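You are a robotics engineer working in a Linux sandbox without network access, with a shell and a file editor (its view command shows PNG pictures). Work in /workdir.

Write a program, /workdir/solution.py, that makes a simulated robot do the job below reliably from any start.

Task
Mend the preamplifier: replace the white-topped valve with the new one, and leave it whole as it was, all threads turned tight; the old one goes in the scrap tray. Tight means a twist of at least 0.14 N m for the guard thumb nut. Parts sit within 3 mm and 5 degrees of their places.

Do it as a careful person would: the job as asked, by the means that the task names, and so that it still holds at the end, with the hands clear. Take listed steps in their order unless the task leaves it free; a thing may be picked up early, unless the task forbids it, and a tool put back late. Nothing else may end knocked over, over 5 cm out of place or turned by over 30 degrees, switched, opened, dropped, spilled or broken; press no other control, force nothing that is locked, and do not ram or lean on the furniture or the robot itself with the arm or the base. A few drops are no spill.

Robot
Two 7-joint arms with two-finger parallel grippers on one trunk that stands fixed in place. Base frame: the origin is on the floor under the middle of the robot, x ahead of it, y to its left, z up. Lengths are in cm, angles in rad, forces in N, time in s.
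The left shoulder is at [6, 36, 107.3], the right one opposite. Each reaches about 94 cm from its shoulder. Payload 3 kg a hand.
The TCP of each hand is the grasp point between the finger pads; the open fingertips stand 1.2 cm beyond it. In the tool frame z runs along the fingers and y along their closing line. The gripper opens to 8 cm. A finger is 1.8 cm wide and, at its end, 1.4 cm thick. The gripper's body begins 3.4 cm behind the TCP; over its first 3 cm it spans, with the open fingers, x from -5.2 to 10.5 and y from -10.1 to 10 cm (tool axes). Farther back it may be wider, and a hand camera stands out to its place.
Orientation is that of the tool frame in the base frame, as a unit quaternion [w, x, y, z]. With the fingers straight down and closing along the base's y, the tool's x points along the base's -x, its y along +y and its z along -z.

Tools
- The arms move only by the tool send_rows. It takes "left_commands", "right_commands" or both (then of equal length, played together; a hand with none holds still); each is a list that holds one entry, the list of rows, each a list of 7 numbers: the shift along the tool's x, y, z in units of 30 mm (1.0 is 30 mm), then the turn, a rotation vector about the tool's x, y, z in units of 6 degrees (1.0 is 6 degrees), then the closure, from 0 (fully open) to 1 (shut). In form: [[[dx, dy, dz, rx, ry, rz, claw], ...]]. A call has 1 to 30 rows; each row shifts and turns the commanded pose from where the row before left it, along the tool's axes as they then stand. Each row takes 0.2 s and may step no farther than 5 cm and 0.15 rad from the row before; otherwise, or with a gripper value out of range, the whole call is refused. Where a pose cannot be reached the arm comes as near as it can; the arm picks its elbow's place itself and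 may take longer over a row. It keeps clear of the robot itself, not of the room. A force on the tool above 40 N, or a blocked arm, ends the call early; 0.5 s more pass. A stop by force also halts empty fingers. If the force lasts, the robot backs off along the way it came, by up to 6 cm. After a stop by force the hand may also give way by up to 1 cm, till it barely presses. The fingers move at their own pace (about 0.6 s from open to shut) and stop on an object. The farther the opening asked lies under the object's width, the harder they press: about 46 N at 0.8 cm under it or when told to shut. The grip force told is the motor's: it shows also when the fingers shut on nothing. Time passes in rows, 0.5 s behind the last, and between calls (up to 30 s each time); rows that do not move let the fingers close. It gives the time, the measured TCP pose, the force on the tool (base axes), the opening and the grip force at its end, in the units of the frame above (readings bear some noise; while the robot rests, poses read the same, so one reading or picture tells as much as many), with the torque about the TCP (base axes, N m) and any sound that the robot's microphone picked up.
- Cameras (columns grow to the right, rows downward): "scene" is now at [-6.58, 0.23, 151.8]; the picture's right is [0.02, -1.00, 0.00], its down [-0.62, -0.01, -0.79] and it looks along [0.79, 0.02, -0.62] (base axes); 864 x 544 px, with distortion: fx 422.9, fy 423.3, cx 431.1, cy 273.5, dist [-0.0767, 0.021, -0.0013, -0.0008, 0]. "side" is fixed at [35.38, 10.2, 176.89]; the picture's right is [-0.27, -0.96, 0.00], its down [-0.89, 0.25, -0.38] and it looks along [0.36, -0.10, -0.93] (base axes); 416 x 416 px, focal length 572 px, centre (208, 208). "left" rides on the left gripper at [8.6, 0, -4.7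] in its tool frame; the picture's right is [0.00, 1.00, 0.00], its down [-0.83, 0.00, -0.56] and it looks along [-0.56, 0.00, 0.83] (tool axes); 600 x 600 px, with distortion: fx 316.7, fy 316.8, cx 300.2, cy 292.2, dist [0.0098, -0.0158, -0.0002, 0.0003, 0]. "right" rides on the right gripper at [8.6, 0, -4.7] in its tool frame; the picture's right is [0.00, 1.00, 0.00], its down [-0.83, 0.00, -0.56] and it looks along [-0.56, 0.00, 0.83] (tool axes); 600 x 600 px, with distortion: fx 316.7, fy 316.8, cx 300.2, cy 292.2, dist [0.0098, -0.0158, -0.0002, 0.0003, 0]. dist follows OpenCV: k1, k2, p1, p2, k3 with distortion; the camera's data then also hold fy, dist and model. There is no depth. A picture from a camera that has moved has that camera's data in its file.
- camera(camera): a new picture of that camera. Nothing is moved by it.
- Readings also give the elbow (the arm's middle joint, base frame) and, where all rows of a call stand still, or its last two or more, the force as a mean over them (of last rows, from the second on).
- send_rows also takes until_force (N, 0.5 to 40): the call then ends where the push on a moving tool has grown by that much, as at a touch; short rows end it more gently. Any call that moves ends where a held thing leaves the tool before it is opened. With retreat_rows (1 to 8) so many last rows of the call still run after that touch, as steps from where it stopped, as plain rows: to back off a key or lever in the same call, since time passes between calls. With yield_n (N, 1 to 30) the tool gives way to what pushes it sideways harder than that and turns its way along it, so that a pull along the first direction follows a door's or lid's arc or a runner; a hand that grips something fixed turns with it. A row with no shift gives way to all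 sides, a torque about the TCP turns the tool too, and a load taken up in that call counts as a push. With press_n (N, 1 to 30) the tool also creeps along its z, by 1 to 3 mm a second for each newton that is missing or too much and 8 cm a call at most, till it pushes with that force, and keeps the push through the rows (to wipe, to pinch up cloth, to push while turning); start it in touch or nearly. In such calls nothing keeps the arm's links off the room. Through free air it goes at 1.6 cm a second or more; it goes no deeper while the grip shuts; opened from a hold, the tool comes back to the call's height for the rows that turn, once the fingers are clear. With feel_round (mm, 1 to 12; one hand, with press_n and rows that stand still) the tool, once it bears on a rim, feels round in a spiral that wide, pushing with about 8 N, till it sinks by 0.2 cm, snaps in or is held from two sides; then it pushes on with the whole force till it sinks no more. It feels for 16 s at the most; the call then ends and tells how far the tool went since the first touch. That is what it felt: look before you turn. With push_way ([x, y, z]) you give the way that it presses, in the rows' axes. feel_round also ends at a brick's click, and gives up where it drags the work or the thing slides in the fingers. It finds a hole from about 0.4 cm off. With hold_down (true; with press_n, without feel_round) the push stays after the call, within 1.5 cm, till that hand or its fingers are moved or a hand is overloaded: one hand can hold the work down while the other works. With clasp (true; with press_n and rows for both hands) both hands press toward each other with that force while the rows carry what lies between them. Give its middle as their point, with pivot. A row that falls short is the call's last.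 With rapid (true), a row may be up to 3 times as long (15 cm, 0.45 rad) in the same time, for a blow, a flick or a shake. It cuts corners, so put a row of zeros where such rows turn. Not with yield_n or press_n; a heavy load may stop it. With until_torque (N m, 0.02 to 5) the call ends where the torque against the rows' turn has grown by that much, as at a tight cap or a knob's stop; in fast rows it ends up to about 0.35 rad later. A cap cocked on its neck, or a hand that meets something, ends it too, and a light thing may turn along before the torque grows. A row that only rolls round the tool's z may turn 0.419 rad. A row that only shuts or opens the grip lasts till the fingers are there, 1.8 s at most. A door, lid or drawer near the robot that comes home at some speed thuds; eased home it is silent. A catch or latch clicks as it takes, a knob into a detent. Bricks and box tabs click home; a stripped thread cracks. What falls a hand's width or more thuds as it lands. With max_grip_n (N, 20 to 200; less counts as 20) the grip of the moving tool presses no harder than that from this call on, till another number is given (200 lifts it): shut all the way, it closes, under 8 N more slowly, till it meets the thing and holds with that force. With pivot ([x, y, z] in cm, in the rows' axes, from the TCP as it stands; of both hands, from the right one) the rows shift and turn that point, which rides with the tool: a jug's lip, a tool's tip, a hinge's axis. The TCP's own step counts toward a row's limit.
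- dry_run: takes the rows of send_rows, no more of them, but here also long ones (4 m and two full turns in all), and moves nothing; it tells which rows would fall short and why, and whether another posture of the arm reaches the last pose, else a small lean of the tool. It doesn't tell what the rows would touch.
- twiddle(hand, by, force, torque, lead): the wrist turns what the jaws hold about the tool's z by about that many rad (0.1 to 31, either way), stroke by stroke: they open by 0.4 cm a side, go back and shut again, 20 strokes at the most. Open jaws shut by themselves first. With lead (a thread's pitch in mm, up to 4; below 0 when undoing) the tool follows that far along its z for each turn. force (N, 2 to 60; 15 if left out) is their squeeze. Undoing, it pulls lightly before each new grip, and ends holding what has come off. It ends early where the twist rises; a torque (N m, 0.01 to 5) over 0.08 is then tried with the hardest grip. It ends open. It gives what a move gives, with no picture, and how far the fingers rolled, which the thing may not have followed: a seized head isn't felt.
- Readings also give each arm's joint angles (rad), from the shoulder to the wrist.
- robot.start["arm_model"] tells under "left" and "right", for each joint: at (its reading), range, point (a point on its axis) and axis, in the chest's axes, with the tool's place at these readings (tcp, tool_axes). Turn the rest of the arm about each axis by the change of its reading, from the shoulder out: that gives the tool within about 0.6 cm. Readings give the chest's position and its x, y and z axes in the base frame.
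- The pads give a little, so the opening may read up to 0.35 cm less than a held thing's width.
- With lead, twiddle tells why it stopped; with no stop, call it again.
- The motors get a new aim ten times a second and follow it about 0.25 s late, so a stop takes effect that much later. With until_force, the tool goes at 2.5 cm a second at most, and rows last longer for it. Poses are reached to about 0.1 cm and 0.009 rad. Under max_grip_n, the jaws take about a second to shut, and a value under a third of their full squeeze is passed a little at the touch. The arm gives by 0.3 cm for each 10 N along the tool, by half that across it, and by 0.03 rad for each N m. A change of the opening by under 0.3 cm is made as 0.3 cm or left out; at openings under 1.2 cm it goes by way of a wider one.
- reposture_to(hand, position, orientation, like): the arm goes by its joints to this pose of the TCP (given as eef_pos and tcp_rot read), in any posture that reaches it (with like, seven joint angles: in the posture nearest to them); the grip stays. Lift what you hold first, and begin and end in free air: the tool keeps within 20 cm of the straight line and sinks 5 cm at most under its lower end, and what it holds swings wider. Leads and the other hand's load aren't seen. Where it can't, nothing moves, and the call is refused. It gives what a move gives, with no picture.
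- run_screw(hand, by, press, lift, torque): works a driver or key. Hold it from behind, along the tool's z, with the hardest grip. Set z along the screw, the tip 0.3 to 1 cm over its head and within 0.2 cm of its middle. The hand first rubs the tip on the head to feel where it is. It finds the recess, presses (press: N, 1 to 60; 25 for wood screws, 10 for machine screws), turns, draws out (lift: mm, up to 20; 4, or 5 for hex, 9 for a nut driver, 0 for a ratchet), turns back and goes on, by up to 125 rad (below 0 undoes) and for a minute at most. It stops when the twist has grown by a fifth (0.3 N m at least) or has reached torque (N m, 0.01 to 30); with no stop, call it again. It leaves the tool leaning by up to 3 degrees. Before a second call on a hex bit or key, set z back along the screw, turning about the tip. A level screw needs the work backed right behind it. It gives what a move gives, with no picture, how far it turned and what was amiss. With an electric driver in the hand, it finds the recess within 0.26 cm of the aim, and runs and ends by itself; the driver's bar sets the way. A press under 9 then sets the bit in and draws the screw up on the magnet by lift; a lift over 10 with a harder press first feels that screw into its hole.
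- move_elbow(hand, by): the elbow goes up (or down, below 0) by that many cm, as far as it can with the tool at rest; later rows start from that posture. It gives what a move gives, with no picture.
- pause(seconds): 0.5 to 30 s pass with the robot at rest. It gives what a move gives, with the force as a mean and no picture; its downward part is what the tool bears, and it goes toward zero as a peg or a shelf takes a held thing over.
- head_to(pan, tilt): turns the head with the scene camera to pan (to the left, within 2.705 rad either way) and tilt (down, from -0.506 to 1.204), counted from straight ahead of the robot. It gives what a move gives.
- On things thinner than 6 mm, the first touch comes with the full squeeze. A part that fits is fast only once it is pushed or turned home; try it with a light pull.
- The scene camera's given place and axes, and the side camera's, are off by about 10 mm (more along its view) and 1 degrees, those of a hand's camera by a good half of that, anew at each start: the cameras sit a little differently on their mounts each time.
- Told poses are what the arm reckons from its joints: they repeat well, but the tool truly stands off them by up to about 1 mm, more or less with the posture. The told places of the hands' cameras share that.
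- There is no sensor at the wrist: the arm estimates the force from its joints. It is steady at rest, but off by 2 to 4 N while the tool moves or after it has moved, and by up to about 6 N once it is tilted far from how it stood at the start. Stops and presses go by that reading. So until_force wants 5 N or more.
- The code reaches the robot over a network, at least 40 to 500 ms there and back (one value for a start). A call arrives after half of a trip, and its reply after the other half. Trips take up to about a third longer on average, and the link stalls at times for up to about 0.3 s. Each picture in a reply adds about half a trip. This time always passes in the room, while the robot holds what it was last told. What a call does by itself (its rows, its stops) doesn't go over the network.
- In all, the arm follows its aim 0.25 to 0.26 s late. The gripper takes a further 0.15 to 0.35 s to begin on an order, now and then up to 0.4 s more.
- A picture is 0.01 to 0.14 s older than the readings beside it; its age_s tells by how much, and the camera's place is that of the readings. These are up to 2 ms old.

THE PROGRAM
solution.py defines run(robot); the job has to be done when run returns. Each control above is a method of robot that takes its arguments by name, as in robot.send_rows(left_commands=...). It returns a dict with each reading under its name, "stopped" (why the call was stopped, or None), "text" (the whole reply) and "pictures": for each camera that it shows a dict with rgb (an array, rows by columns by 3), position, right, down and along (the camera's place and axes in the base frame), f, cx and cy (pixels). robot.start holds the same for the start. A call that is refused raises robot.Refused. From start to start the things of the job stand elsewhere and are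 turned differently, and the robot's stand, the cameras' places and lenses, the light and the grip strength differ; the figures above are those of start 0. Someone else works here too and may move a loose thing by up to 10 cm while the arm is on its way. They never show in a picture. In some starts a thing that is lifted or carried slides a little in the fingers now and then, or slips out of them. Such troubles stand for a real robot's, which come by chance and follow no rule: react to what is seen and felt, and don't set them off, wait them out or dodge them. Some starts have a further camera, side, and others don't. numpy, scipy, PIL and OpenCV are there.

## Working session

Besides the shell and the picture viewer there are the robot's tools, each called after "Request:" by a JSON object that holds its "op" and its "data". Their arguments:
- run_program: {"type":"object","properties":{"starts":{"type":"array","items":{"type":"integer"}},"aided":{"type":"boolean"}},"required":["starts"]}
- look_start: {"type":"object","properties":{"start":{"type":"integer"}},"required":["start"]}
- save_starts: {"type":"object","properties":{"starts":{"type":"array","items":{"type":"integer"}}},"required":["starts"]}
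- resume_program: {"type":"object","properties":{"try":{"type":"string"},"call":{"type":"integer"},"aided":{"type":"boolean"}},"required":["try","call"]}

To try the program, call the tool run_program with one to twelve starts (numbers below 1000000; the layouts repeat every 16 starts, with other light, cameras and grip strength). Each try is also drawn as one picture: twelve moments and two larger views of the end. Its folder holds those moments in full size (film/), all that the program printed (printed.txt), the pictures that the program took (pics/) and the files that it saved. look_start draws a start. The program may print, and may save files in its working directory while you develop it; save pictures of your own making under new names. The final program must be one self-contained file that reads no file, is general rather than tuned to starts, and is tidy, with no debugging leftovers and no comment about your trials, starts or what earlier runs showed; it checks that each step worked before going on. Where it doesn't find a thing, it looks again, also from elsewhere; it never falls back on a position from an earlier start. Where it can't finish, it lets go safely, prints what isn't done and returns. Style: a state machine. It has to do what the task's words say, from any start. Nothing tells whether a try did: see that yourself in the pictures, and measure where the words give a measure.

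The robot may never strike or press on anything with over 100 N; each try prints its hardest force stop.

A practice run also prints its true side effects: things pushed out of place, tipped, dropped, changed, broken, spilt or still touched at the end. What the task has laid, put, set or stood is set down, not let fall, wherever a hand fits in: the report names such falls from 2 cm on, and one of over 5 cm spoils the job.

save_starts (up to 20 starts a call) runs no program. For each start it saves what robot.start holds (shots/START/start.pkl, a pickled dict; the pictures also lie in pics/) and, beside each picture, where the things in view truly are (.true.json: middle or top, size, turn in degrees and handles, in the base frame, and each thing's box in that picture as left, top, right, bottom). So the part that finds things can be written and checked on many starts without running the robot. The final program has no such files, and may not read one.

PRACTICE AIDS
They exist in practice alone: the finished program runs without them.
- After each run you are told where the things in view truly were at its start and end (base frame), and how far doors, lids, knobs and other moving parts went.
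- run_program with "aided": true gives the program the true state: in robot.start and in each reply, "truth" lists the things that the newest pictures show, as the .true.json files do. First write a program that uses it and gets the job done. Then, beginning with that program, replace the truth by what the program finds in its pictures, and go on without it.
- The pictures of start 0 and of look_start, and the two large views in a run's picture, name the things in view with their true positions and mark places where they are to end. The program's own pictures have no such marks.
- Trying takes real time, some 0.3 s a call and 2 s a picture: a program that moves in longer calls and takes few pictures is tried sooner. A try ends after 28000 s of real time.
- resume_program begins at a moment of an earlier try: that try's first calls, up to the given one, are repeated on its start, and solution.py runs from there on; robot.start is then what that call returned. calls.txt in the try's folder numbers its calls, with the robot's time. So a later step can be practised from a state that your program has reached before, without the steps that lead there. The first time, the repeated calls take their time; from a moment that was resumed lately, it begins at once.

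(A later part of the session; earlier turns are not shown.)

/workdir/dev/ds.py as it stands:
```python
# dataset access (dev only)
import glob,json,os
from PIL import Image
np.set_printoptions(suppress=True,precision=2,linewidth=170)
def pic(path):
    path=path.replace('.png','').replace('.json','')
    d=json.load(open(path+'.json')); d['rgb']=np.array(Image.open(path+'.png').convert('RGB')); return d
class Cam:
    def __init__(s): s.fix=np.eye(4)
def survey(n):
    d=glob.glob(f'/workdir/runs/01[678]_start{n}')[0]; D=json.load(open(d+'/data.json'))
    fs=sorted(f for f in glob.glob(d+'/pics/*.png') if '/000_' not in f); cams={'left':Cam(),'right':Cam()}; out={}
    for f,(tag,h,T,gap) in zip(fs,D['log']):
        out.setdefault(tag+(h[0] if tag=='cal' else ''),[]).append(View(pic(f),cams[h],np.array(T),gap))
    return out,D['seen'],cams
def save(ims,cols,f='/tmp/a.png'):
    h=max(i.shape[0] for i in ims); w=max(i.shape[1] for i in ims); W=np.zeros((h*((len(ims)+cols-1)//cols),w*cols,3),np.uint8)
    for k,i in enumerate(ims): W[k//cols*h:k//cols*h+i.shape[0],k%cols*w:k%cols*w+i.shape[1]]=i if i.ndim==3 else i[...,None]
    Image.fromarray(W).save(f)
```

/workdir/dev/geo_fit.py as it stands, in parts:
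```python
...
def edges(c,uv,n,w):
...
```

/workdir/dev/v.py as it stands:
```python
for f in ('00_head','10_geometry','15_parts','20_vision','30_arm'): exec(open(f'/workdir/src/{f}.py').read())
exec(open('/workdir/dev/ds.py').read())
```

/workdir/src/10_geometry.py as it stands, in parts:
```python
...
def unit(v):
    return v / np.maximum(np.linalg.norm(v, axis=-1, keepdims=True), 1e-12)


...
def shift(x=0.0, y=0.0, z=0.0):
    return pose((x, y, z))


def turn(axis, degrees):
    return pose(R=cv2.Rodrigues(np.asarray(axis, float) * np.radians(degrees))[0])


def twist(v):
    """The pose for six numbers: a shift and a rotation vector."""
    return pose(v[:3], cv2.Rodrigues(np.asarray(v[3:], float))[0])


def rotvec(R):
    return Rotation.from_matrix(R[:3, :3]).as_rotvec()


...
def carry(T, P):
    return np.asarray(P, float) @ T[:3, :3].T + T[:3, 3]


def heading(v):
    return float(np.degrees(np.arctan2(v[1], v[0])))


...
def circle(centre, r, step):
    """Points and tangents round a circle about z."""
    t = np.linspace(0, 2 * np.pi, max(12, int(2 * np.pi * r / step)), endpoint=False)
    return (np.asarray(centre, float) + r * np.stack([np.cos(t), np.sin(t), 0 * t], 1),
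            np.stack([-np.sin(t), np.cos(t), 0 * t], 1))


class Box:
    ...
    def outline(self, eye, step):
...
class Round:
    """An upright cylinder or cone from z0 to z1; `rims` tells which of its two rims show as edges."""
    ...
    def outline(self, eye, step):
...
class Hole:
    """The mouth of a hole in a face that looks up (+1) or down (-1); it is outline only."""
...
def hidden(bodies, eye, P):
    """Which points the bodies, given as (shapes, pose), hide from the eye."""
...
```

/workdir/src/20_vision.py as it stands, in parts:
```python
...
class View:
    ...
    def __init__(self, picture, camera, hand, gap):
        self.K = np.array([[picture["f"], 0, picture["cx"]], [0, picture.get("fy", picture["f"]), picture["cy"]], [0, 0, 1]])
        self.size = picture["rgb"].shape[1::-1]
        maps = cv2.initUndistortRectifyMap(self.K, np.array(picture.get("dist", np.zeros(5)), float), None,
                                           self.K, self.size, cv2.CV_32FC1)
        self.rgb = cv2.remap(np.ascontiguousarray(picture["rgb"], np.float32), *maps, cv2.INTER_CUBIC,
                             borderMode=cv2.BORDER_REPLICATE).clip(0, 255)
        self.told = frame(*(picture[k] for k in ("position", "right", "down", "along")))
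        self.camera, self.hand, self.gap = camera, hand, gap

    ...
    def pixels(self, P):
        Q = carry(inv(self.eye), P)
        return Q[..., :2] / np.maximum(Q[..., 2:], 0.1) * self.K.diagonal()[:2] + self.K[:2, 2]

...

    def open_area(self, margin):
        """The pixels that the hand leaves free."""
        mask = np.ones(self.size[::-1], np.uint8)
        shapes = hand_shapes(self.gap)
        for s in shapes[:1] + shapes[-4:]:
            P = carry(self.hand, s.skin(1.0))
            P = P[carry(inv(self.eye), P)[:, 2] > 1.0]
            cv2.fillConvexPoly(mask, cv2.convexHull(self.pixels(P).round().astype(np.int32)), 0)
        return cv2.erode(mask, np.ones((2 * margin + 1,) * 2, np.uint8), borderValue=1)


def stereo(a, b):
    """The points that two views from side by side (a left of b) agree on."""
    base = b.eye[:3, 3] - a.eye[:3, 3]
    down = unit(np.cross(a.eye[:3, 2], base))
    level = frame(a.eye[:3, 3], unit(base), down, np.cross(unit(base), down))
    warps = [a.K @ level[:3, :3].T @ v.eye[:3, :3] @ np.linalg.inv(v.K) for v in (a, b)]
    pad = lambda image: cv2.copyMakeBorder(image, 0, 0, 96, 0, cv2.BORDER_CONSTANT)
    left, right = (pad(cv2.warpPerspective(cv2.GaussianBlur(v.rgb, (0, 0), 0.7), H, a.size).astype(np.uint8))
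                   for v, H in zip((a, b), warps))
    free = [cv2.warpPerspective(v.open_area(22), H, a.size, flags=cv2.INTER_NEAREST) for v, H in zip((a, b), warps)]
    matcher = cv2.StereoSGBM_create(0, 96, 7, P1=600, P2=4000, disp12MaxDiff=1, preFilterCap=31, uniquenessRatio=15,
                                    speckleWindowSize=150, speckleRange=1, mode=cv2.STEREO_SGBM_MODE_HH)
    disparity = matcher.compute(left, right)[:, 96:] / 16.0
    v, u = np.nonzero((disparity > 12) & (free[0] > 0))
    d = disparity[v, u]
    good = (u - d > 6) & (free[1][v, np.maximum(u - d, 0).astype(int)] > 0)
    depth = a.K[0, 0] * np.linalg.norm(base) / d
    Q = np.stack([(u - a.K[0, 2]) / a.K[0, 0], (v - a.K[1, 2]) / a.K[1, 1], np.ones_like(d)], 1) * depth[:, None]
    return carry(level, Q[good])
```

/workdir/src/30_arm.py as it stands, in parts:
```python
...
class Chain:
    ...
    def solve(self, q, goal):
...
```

View /tmp/a.png

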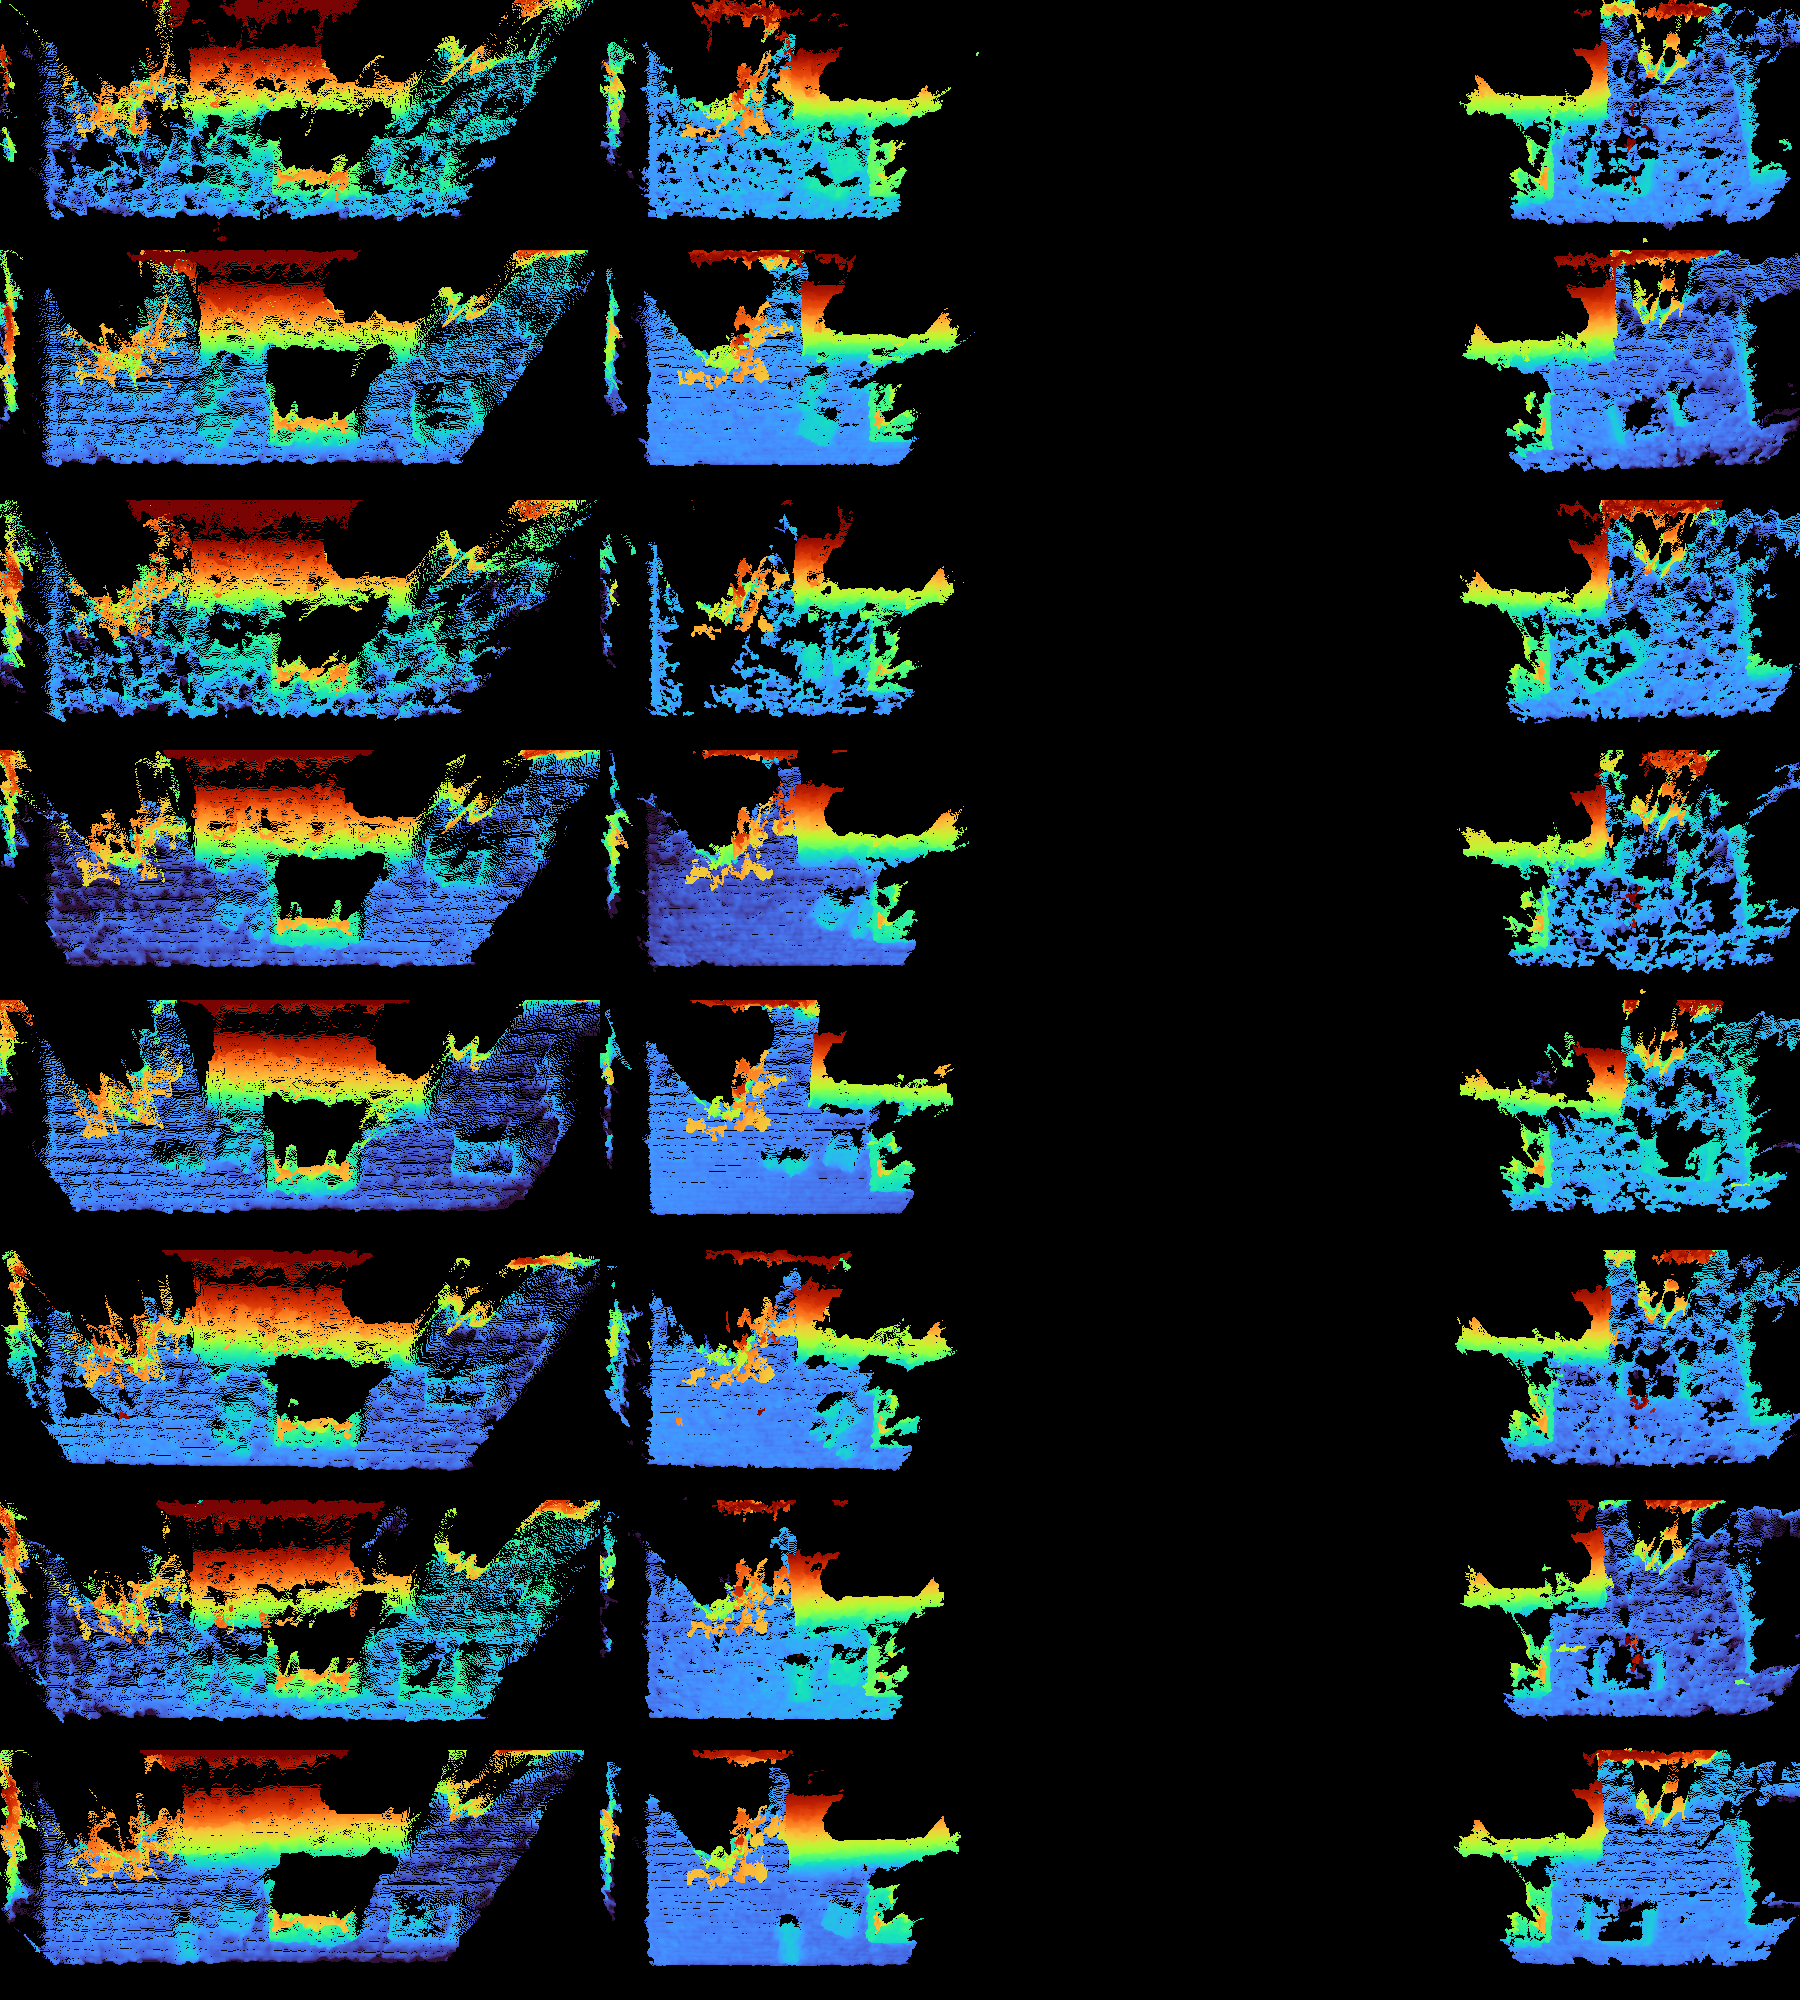

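```bash
cd /workdir; cat >> src/20_vision.py <<'EOF'


def edges_near(view, uv, normals, width):
    """For each pixel, how far along its normal the likeliest edge lies (px), and how strong that is."""
    along = np.arange(-width - 1, width + 1.01, 0.5)
    sideways = normals[:, ::-1] * (-1, 1)
    profile = 0
    for off in (-1.5, 0, 1.5):
        at = (uv[:, None] + along[:, None] * normals[:, None] + off * sideways[:, None]).astype(np.float32)
        profile = profile + cv2.remap(view.soft, at[..., 0], at[..., 1], cv2.INTER_LINEAR) / 3
    slope, along = np.linalg.norm(profile[:, 2:] - profile[:, :-2], axis=2), along[1:-1]
    peak = (slope[:, 1:-1] >= slope[:, 2:]) & (slope[:, 1:-1] > slope[:, :-2])
    merit = np.where(peak, np.sqrt(slope[:, 1:-1]) * np.exp(-0.5 * (along[1:-1] / (0.6 * width)) ** 2), 0)
    k, row = merit.argmax(1) + 1, np.arange(len(uv))
    a, b, c = slope[row, k - 1], slope[row, k], slope[row, k + 1]
    found = merit.max(1) > 0
    return (along[k] + 0.25 * (a - c) / np.minimum(a - 2 * b + c, -1e-6)) * found, b * found


def compare(view, bodies, others, width):
    """Sets the bodies' outline against the picture.

    Gives the outline's visible points, how their pixels move across it when they move, and the edges near them.
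    """
    eye, points, tangents = view.eye, [np.zeros((0, 3))], [np.zeros((0, 3))]
    for shapes, T in bodies:
        local = carry(inv(T), eye[:3, 3])
        step = np.clip(np.linalg.norm(local - (0, 0, 4)) / 70, 0.12, 0.6)
        for shape in shapes:
            for P, D in shape.outline(local, step):
                points.append(carry(T, P))
                tangents.append(D @ T[:3, :3].T)
    P, D = np.vstack(points), np.vstack(tangents)
    seen = view.shows(P, [*bodies, *others], width + 3)
    P, D = P[seen], D[seen]
    if len(P) == 0:
        return P, P, np.zeros(0), np.zeros(0)
    uv, Q = view.pixels(P), carry(inv(eye), P)
    normals = unit(view.pixels(P + 0.01 * D) - uv)[:, ::-1] * (1, -1)
    g = normals * view.K.diagonal()[:2] / Q[:, 2:]
    gain = np.column_stack([g, -(g * Q[:, :2]).sum(1) / Q[:, 2]]) @ eye[:3, :3].T
    return (P, gain, *edges_near(view, uv, normals, width))


def fit(views, bodies, about, spread, others=(), widths=(10, 6, 4, 2.5, 2), camera=None):
    """Moves the bodies as one till their outline lies on the pictures' edges.

    They move in the frame `about`; `spread` gives the likely size of that move along and round each of its axes
    (cm, degrees; 0 forbids it). With `camera`, its place on the hand is corrected as well.
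    Gives the move and the share of the outline that has an edge under it.
    """
    spread = np.r_[spread[:3], np.radians(spread[3:]), np.r_[[0.7] * 3, [0.012] * 3] * (camera is not None)]
    total, start, support = np.zeros(12), np.eye(4) if camera is None else camera.fix, 0.0
    for width in widths:
        here = about @ twist(total[:6])
        move, rows = here @ inv(about), []
        for view in views:
            P, g, off, strength = compare(view, [(s, move @ T) for s, T in bodies], others, width)
            lever = [np.hstack([g @ F[:3, :3], np.cross(P - F[:3, 3], g) @ F[:3, :3]]) for F in (here, view.eye)]
            rows.append(np.column_stack([lever[0], -lever[1], off, strength]))
        rows = np.vstack(rows)
        if len(rows) < 12:
            return np.eye(4), 0.0
        J, off, trust = rows[:, :12] * spread, rows[:, 12], np.clip((rows[:, 13] - 4) / 10, 0, 1)
        before, left = total / np.maximum(spread, 1e-9), off * 0.4
        for _ in range(8):
            weight = trust / (1 + (left / max(0.45, width / 5)) ** 2) ** 2
            step = np.linalg.solve(J.T @ (J * weight[:, None]) + 4 * np.eye(12), J.T @ (weight * off) - 4 * before)
            left = off - J @ step
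        total += step * spread
        if camera is not None:
            camera.fix = start @ twist(total[6:])
        support = float(np.mean(trust * (np.abs(left) < 1.2)))
    return about @ twist(total[:6]) @ inv(about), support
EOF
python - <<'EOF'
s=open('/workdir/src/20_vision.py').read()
s=s.replace('''        self.told = frame''','''        self.soft = cv2.GaussianBlur(self.rgb, (0, 0), 0.7)
        self.told = frame''')
s=s.replace('cv2.GaussianBlur(v.rgb, (0, 0), 0.7)','v.soft')
s=s.replace('''    def open_area''','''    def shows(self, P, bodies=(), border=3):
        """Which points are in the picture and hidden neither by the hand nor by the bodies."""
        uv = self.pixels(P)
        inside = (uv > border).all(-1) & (uv < np.array(self.size) - border).all(-1) & (carry(inv(self.eye), P)[..., 2] > 1)
        return inside & ~hidden([(hand_shapes(self.gap, 0.15, True), self.hand), *bodies], self.eye[:3, 3], P)

    def open_area''')
s=s.replace('''        shapes = hand_shapes(self.gap)
        for s in shapes[:1] + shapes[-4:]:''','''        for s in hand_shapes(self.gap, 0.0, True):''')
open('/workdir/src/20_vision.py','w').write(s)
EOF
cat > src/15_parts.py <<'EOF'
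def hand_shapes(gap, grow=0.0, in_view=False):
    """The gripper and the wrist behind it, in the tool frame; or only what its own camera sees of them."""
    shapes = [Box((-2.6, -10.2, -6.0), (2.6, 10.2, -3.4))]
    for s in (-1, 1):
        shapes += [Box((-0.95 - grow, s * (gap / 2 - grow), -0.8), (0.95 + grow, s * (gap / 2 + 1.5 + grow), 1.2 + grow)),
                   Box((-1.1 - grow, s * (gap / 2 + 0.3), -3.4), (1.1 + grow, s * (gap / 2 + 2.7), -0.8))]
    if not in_view:
        shapes += [Box((-3.2, -10.3, -10.5), (3.2, 10.3, -6.0)), Box((-5.4, -1.8, -10.0), (-2.0, 1.8, -5.6)),
                   Box((6.8, -1.6, -7.0), (10.6, 1.6, -3.2)), Box((3.0, -1.0, -12.0), (9.0, 1.0, -6.5)),
                   Round(4.6, -14.0, -10.0), Round(5.6, -26.0, -14.0)]
    return shapes
EOF
cat >> dev/ds.py <<'EOF'
def draw(v,bodies,others=(),s=1,crop=None,w=2.5,gain=1.3):
    P,g,off,st=compare(v,bodies,others,w); im=cv2.resize(np.clip(v.rgb*gain,0,255).astype(np.uint8),None,fx=s,fy=s,interpolation=cv2.INTER_CUBIC)
    for p,o,k in zip(v.pixels(P),off,st): cv2.circle(im,tuple(np.round((p+.5)*s-.5).astype(int).tolist()),1,(0,255,0) if abs(o)<1 and k>6 else (255,0,0),-1)
    if crop is not None and np.ndim(crop)==0:
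        c=np.clip(v.pixels(P).mean(0),crop/2,600-crop/2).astype(int) if len(P) else np.array([300,300]); crop=(*(c-crop//2),*(c+crop//2))
    return im if crop is None else im[int(crop[1]*s):int(crop[3]*s),int(crop[0]*s):int(crop[2]*s)]
def dimfit(cases,par,free,widths=(3,2,2),damp=5):
    """cases: [(view, par->bodies, others)]; numeric fit of shape parameters"""
    for w in widths:
        Js=[];rs=[];ws=[]
        for v,f,others in cases:
            def pts(p):
                out=[]
                for sh,T in f(p):
                    loc=carry(inv(T),v.eye[:3,3])
                    for s in sh:
                        for P,D in s.outline(loc,.3): out.append((carry(T,P),D@T[:3,:3].T))
                return out
            A=pts(par); P=np.vstack([a[0] for a in A]); D=np.vstack([a[1] for a in A]); ok=v.shows(P,[*f(par),*others],6)
            if ok.sum()<3: continue
            uv=v.pixels(P[ok]); n=unit(v.pixels(P[ok]+.01*D[ok])-uv)[:,::-1]*(1,-1); off,st=edges_near(v,uv,n,w); J=[]
            for k in free:
                B=pts({**par,k:par[k]+1e-5}); P2=np.vstack([b[0] if a[0].shape==b[0].shape else a[0] for a,b in zip(A,B)])
                J.append(((v.pixels(P2[ok])-uv)*n).sum(1)/1e-5)
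            Js.append(np.array(J).T); rs.append(off); ws.append(np.clip((st-4)/10,0,1))
        J=np.vstack(Js);r=np.concatenate(rs);w0=np.concatenate(ws);x=np.zeros(len(free))
        for it in range(8):
            W=w0/(1+((r-J@x)*(1 if it else .4)/max(.45,w/5))**2)**2
            x=np.linalg.solve(J.T@(J*W[:,None])+np.eye(len(free))*damp,J.T@(W*r))
        for k,d in zip(free,x): par[k]+=d
    return np.median(np.abs(r-J@x)[w0>.5])
EOF
cat > /tmp/g2.py <<'EOF'
exec(open('/workdir/dev/v.py').read())
import time,pickle
par=dict(cx0=-3.8,cx1=7.2,cy=8,ch=4.4,tx0=4.24,tx1=6.8,ty=3.94,th=8.5,pr=.5,plx=2.2,ply=6.8,plh=1.2,plb=13.4,plt=14.4,nr=1.04,nb=14.8,nt=15.9,nh=.27,shr=1.92,ky0=-3.2,ky1=-5.8,kz=2.2,kr=.9,kx=4.9,cb=0.)
K=turn(EY,-90)
def amp(p,T): return [([Box((p['cx0'],-p['cy'],p['cb']),(p['cx1'],p['cy'],p['ch'])),Box((p['tx0'],-p['ty'],p['ch']),(p['tx1'],p['ty'],p['th'])),Box((-p['plx'],-p['ply'],p['plb']),(p['plx'],p['ply'],p['plt'])),Hole(p['plh'],p['plt']),Round(p['shr'],p['ch'],13.1,rims=(1,0))]+[s for y in(-5.6,5.6) for s in(Round(p['pr'],p['ch'],13.4,y=y,rims=(0,0)),Round(p['nr'],p['nb'],p['nt'],y=y),Hole(p['nh'],p['nt'],y=y))],T),([Round(p['kr'],3.8,p['kx'],x=p['kz'],y=p[k],rims=(0,1)) for k in('ky0','ky1')],T@K)]
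S={}
for n in range(16,32):
    V,seen,cams=survey(n); S[n]=(V,seen,cams,{h:shift(*seen['valve shield']['centre'][:2],80) for h in 'lr'})
def calib(first):
    for n,(V,seen,cams,Ts) in S.items():
        out=[]
        for h,name in(('l','left'),('r','right')):
            vs=V['cal'+h]; T=Ts[h]
            M,sup=fit(vs,amp(par,T),T,(2,2,2,0,0,3),widths=(20,16,12,9,6,4,3,2,2) if first else (3,2,2),camera=cams[name]); Ts[h]=M@T
            e=Ts[h][:3,3]-(*seen['valve shield']['centre'][:2],80); out.append(f"{h} sup {sup:.2f} err {e} yaw {heading(Ts[h][:3,0]):.2f} fix {cams[name].fix[:3,3]} {np.degrees(rotvec(cams[name].fix))}")
        if first is not None: print(n,*out)
calib(True)
for it in range(3):
    cases=[(v,(lambda p,T=Ts[h]:amp(p,T)),()) for n,(V,seen,cams,Ts) in S.items() if n%2==it%2 for h in 'lr' for v in V['cal'+h]]
    if it==0: dimfit(cases[:40],par,['ky0','ky1','kz','kr','kx'],(10,6,4))
    print(dimfit(cases,par,[k for k in par if k not in('plt',)],(3,2)),{k:round(float(v),2) for k,v in par.items()})
    calib(None if it<2 else False)
pickle.dump({n:({h:c.fix for h,c in s[2].items()},s[3]) for n,s in S.items()},open('/tmp/cal.pkl','wb'))
V,seen,cams,Ts=S[22]; save([draw(v,amp(par,Ts['l']),s=2,crop=320) for v in V['call']]+[draw(V['calr'][0],amp(par,Ts['r']),s=2,crop=320)],3)
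EOF
time python /tmp/g2.py
```

```text
16 l sup 0.70 err [-0.04 -0.11 -0.11] yaw 0.01 fix [ 0.18 -0.18  0.49] [0.36 0.35 0.45] r sup 0.59 err [-0.11 -0.02  0.04] yaw -0.18 fix [0.34 0.38 0.11] [-0.59 -0.03 -0.02]
17 l sup 0.66 err [-0.03 -0.05 -0.08] yaw -0.30 fix [-0.1  -0.04 -0.94] [ 0.7   0.13 -0.51] r sup 0.59 err [-0.05  0.01 -0.17] yaw 0.16 fix [-0.33  0.01  0.06] [-0.04 -0.11  0.03]
18 l sup 0.69 err [ 0.03  0.   -0.12] yaw 0.07 fix [ 0.11 -0.14 -0.51] [0.29 0.08 0.18] r sup 0.73 err [ 0.   -0.07 -0.1 ] yaw 0.26 fix [ 0.32  0.26 -0.16] [ 0.03 -0.98  0.46]
19 l sup 0.59 err [ 0.01 -0.14 -0.04] yaw -0.05 fix [ 0.2  -0.04 -0.69] [-0.12 -0.86 -0.06] r sup 0.74 err [-0.02 -0.07 -0.03] yaw -0.02 fix [ 0.59 -0.21 -1.56] [ 0.2   0.03 -0.52]
20 l sup 0.67 err [-0.01 -0.08 -0.12] yaw 0.30 fix [ 0.63 -0.6  -0.28] [ 0.13 -0.21  0.15] r sup 0.64 err [-0.09 -0.11 -0.02] yaw 0.03 fix [-0.27 -0.14 -0.17] [ 0.28 -0.06 -0.03]
21 l sup 0.71 err [-0.01 -0.08 -0.08] yaw -0.47 fix [-0.18 -0.02 -0.45] [-0.1  -0.3  -0.03] r sup 0.71 err [ 0.04  0.05 -0.12] yaw 0.02 fix [0.73 0.79 0.21] [ 0.3   0.1  -0.09]
22 l sup 0.74 err [ 0.03 -0.1  -0.09] yaw -0.01 fix [ 0.44  0.07 -0.93] [-0.61  0.08  0.49] r sup 0.64 err [-0.05 -0.13  0.03] yaw -0.34 fix [-0.71  0.27  0.28] [ 0.19 -0.37 -0.15]
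23 l sup 0.72 err [-0.04 -0.17  0.13] yaw -0.36 fix [-0.21 -0.3  -0.83] [-0.18 -0.04  0.37] r sup 0.64 err [-0.07 -0.1   0.05] yaw -0.66 fix [0.29 0.02 1.17] [ 0.42 -0.04 -0.29]
24 l sup 0.72 err [-0.05  0.01 -0.02] yaw 0.11 fix [ 0.5   0.19 -0.98] [ 0.44 -0.27 -0.27] r sup 0.19 err [ 0.05 -0.18  0.2 ] yaw -0.42 fix [ 0.03  0.19 -0.73] [ 0.76 -0.11 -0.14]
25 l sup 0.70 err [-0.08 -0.02 -0.21] yaw -0.05 fix [0.66 0.11 0.39] [-0.44  0.35  0.11] r sup 0.68 err [-0.06  0.05 -0.18] yaw -0.03 fix [-0.27 -0.1  -0.1 ] [0.5  0.21 0.48]
26 l sup 0.75 err [-0.07  0.01 -0.19] yaw -0.48 fix [ 0.6  -0.04 -0.35] [-0.11  0.07 -0.53] r sup 0.73 err [-0.09 -0.04 -0.08] yaw -0.05 fix [ 0.08  0.26 -1.03] [1.   0.35 0.24]
27 l sup 0.73 err [-0.11 -0.02 -0.04] yaw -0.19 fix [ 0.26  0.01 -0.87] [-0.12 -0.41 -0.14] r sup 0.66 err [-0.11 -0.01 -0.07] yaw 0.14 fix [ 0.07  0.7  -0.77] [-0.38 -0.04 -0.11]
28 l sup 0.71 err [-0.06  0.04 -0.1 ] yaw 0.33 fix [-0.18 -0.36  0.22] [-0.32  0.97  0.64] r sup 0.70 err [-0.07  0.13 -0.17] yaw 0.29 fix [-0.12 -0.2  -0.98] [-0.17  0.01 -0.51]
29 l sup 0.70 err [-0.04  0.16 -0.05] yaw 0.18 fix [-0.44 -0.71 -1.16] [ 0.07 -0.38 -0.04] r sup 0.67 err [ 0.06  0.18 -0.22] yaw -0.07 fix [ 0.16  0.15 -0.34] [-0.16  0.2  -0.2 ]
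30 l sup 0.71 err [-0.01  0.03 -0.11] yaw 0.06 fix [ 0.16  0.23 -0.89] [ 0.17 -0.18 -0.28] r sup 0.64 err [ 0.01 -0.01  0.  ] yaw -0.24 fix [-0.28  0.4  -0.73] [ 0.71  0.26 -0.05]
31 l sup 0.73 err [-0.03  0.05 -0.13] yaw 0.03 fix [-0.41  0.08  0.49] [-0.44 -0.07  0.  ] r sup 0.70 err [ 0.08  0.11 -0.04] yaw 0.27 fix [0.21 0.54 0.09] [-0.27 -0.46  0.24]
0.3468605155745246 {'cx0': -3.82, 'cx1': 7.2, 'cy': 7.96, 'ch': 4.45, 'tx0': 4.18, 'tx1': 6.89, 'ty': 3.94, 'th': 8.39, 'pr': 0.5, 'plx': 2.19, 'ply': 6.81, 'plh': 1.19, 'plb': 13.41, 'plt': 14.4, 'nr': 1.05, 'nb': 14.79, 'nt': 15.91, 'nh': 0.25, 'shr': 1.92, 'ky0': -2.53, 'ky1': -5.65, 'kz': 2.33, 'kr': 0.8, 'kx': 4.9, 'cb': -0.07}
0.3102264314289239 {'cx0': -3.82, 'cx1': 7.2, 'cy': 7.96, 'ch': 4.46, 'tx0': 4.18, 'tx1': 6.88, 'ty': 3.94, 'th': 8.4, 'pr': 0.49, 'plx': 2.18, 'ply': 6.8, 'plh': 1.19, 'plb': 13.41, 'plt': 14.4, 'nr': 1.05, 'nb': 14.79, 'nt': 15.91, 'nh': 0.25, 'shr': 1.92, 'ky0': -2.53, 'ky1': -5.65, 'kz': 2.34, 'kr': 0.8, 'kx': 4.89, 'cb': -0.02}
0.31048944489095814 {'cx0': -3.82, 'cx1': 7.19, 'cy': 7.95, 'ch': 4.47, 'tx0': 4.17, 'tx1': 6.88, 'ty': 3.94, 'th': 8.41, 'pr': 0.5, 'plx': 2.18, 'ply': 6.8, 'plh': 1.19, 'plb': 13.42, 'plt': 14.4, 'nr': 1.05, 'nb': 14.79, 'nt': 15.91, 'nh': 0.25, 'shr': 1.92, 'ky0': -2.53, 'ky1': -5.64, 'kz': 2.36, 'kr': 0.8, 'kx': 4.89, 'cb': -0.06}
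16 l sup 0.71 err [-0.04 -0.1  -0.1 ] yaw 0.10 fix [ 0.16 -0.17  0.5 ] [0.32 0.41 0.47] r sup 0.63 err [-0.1  -0.01  0.  ] yaw -0.21 fix [0.32 0.37 0.17] [-0.59  0.01  0.01]
17 l sup 0.66 err [-0.03 -0.06 -0.08] yaw 0.09 fix [-0.24 -0.05 -0.88] [ 0.65  0.42 -0.81] r sup 0.65 err [-0.03  0.02 -0.2 ] yaw -0.24 fix [-0.3  -0.04  0.15] [-0.17 -0.19  0.42]
18 l sup 0.73 err [ 0.03  0.   -0.1 ] yaw 0.21 fix [ 0.08 -0.14 -0.5 ] [0.23 0.14 0.15] r sup 0.76 err [-0.   -0.07 -0.07] yaw -0.15 fix [ 0.43  0.27 -0.16] [-0.01 -1.25  0.82]
19 l sup 0.61 err [ 0.03 -0.13 -0.02] yaw -0.39 fix [ 0.26 -0.02 -0.72] [-0.14 -0.99  0.21] r sup 0.78 err [-0.03 -0.1   0.03] yaw -0.29 fix [ 0.66 -0.24 -1.55] [ 0.   -0.11 -0.37]
20 l sup 0.72 err [-0.01 -0.07 -0.09] yaw 0.32 fix [ 0.6  -0.6  -0.27] [ 0.08 -0.14  0.11] r sup 0.69 err [-0.08 -0.1  -0.05] yaw 0.15 fix [-0.31 -0.14 -0.1 ] [ 0.28  0.02 -0.15]
21 l sup 0.72 err [-0.01 -0.08 -0.05] yaw -0.33 fix [-0.2  -0.02 -0.45] [-0.17 -0.28 -0.05] r sup 0.76 err [ 0.04  0.04 -0.06] yaw -0.28 fix [0.8  0.8  0.18] [ 0.24 -0.06  0.16]
22 l sup 0.76 err [ 0.04 -0.1  -0.06] yaw -0.07 fix [ 0.43  0.1  -0.97] [-0.59  0.06  0.55] r sup 0.71 err [-0.04 -0.11 -0.01] yaw -0.26 fix [-0.77  0.27  0.36] [ 0.19 -0.24 -0.21]
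23 l sup 0.73 err [-0.03 -0.17  0.13] yaw -0.49 fix [-0.17 -0.26 -0.84] [-0.12 -0.13  0.47] r sup 0.69 err [-0.07 -0.09  0.02] yaw -0.34 fix [0.19 0.03 1.24] [ 0.44  0.25 -0.53]
24 l sup 0.74 err [-0.04  0.   -0.01] yaw 0.14 fix [ 0.49  0.19 -0.98] [ 0.4  -0.25 -0.3 ] r sup 0.19 err [ 0.12 -0.19  0.06] yaw -0.44 fix [-0.04  0.35 -0.6 ] [ 1.27 -0.04 -0.15]
25 l sup 0.72 err [-0.08 -0.02 -0.18] yaw 0.04 fix [0.64 0.11 0.38] [-0.53  0.41  0.08] r sup 0.72 err [-0.07  0.05 -0.14] yaw 0.07 fix [-0.3  -0.07 -0.09] [0.48 0.33 0.43]
26 l sup 0.77 err [-0.08  0.   -0.16] yaw -0.18 fix [ 0.55 -0.06 -0.36] [-0.25  0.19 -0.74] r sup 0.75 err [-0.08 -0.04 -0.07] yaw -0.09 fix [ 0.08  0.27 -1.01] [1.01 0.34 0.32]
27 l sup 0.75 err [-0.1  -0.02 -0.01] yaw -0.09 fix [ 0.23  0.01 -0.88] [-0.18 -0.37 -0.2 ] r sup 0.70 err [-0.11 -0.01  0.  ] yaw 0.31 fix [ 0.02  0.77 -0.8 ] [-0.32  0.13 -0.18]
28 l sup 0.73 err [-0.05  0.04 -0.07] yaw 0.44 fix [-0.22 -0.39  0.19] [-0.48  1.07  0.63] r sup 0.75 err [-0.12  0.08  0.  ] yaw 0.45 fix [-0.12 -0.16 -1.05] [-0.31  0.   -0.7 ]
29 l sup 0.71 err [-0.03  0.17 -0.03] yaw 0.24 fix [-0.45 -0.68 -1.16] [ 0.07 -0.36 -0.04] r sup 0.71 err [ 0.06  0.18 -0.21] yaw -0.10 fix [ 0.15  0.14 -0.3 ] [-0.24  0.23 -0.15]
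30 l sup 0.73 err [-0.    0.03 -0.06] yaw 0.36 fix [ 0.1   0.24 -0.92] [ 0.09 -0.07 -0.46] r sup 0.68 err [ 0.02 -0.    0.  ] yaw 0.07 fix [-0.36  0.43 -0.69] [ 0.76  0.46 -0.33]
31 l sup 0.75 err [-0.04  0.05 -0.11] yaw 0.10 fix [-0.42  0.08  0.48] [-0.48 -0.05 -0.02] r sup 0.75 err [ 0.09  0.11 -0.03] yaw 0.02 fix [0.27 0.53 0.12] [-0.35 -0.59  0.46]
real	0m37.683s
user	0m37.639s
sys	0m2.250s
```

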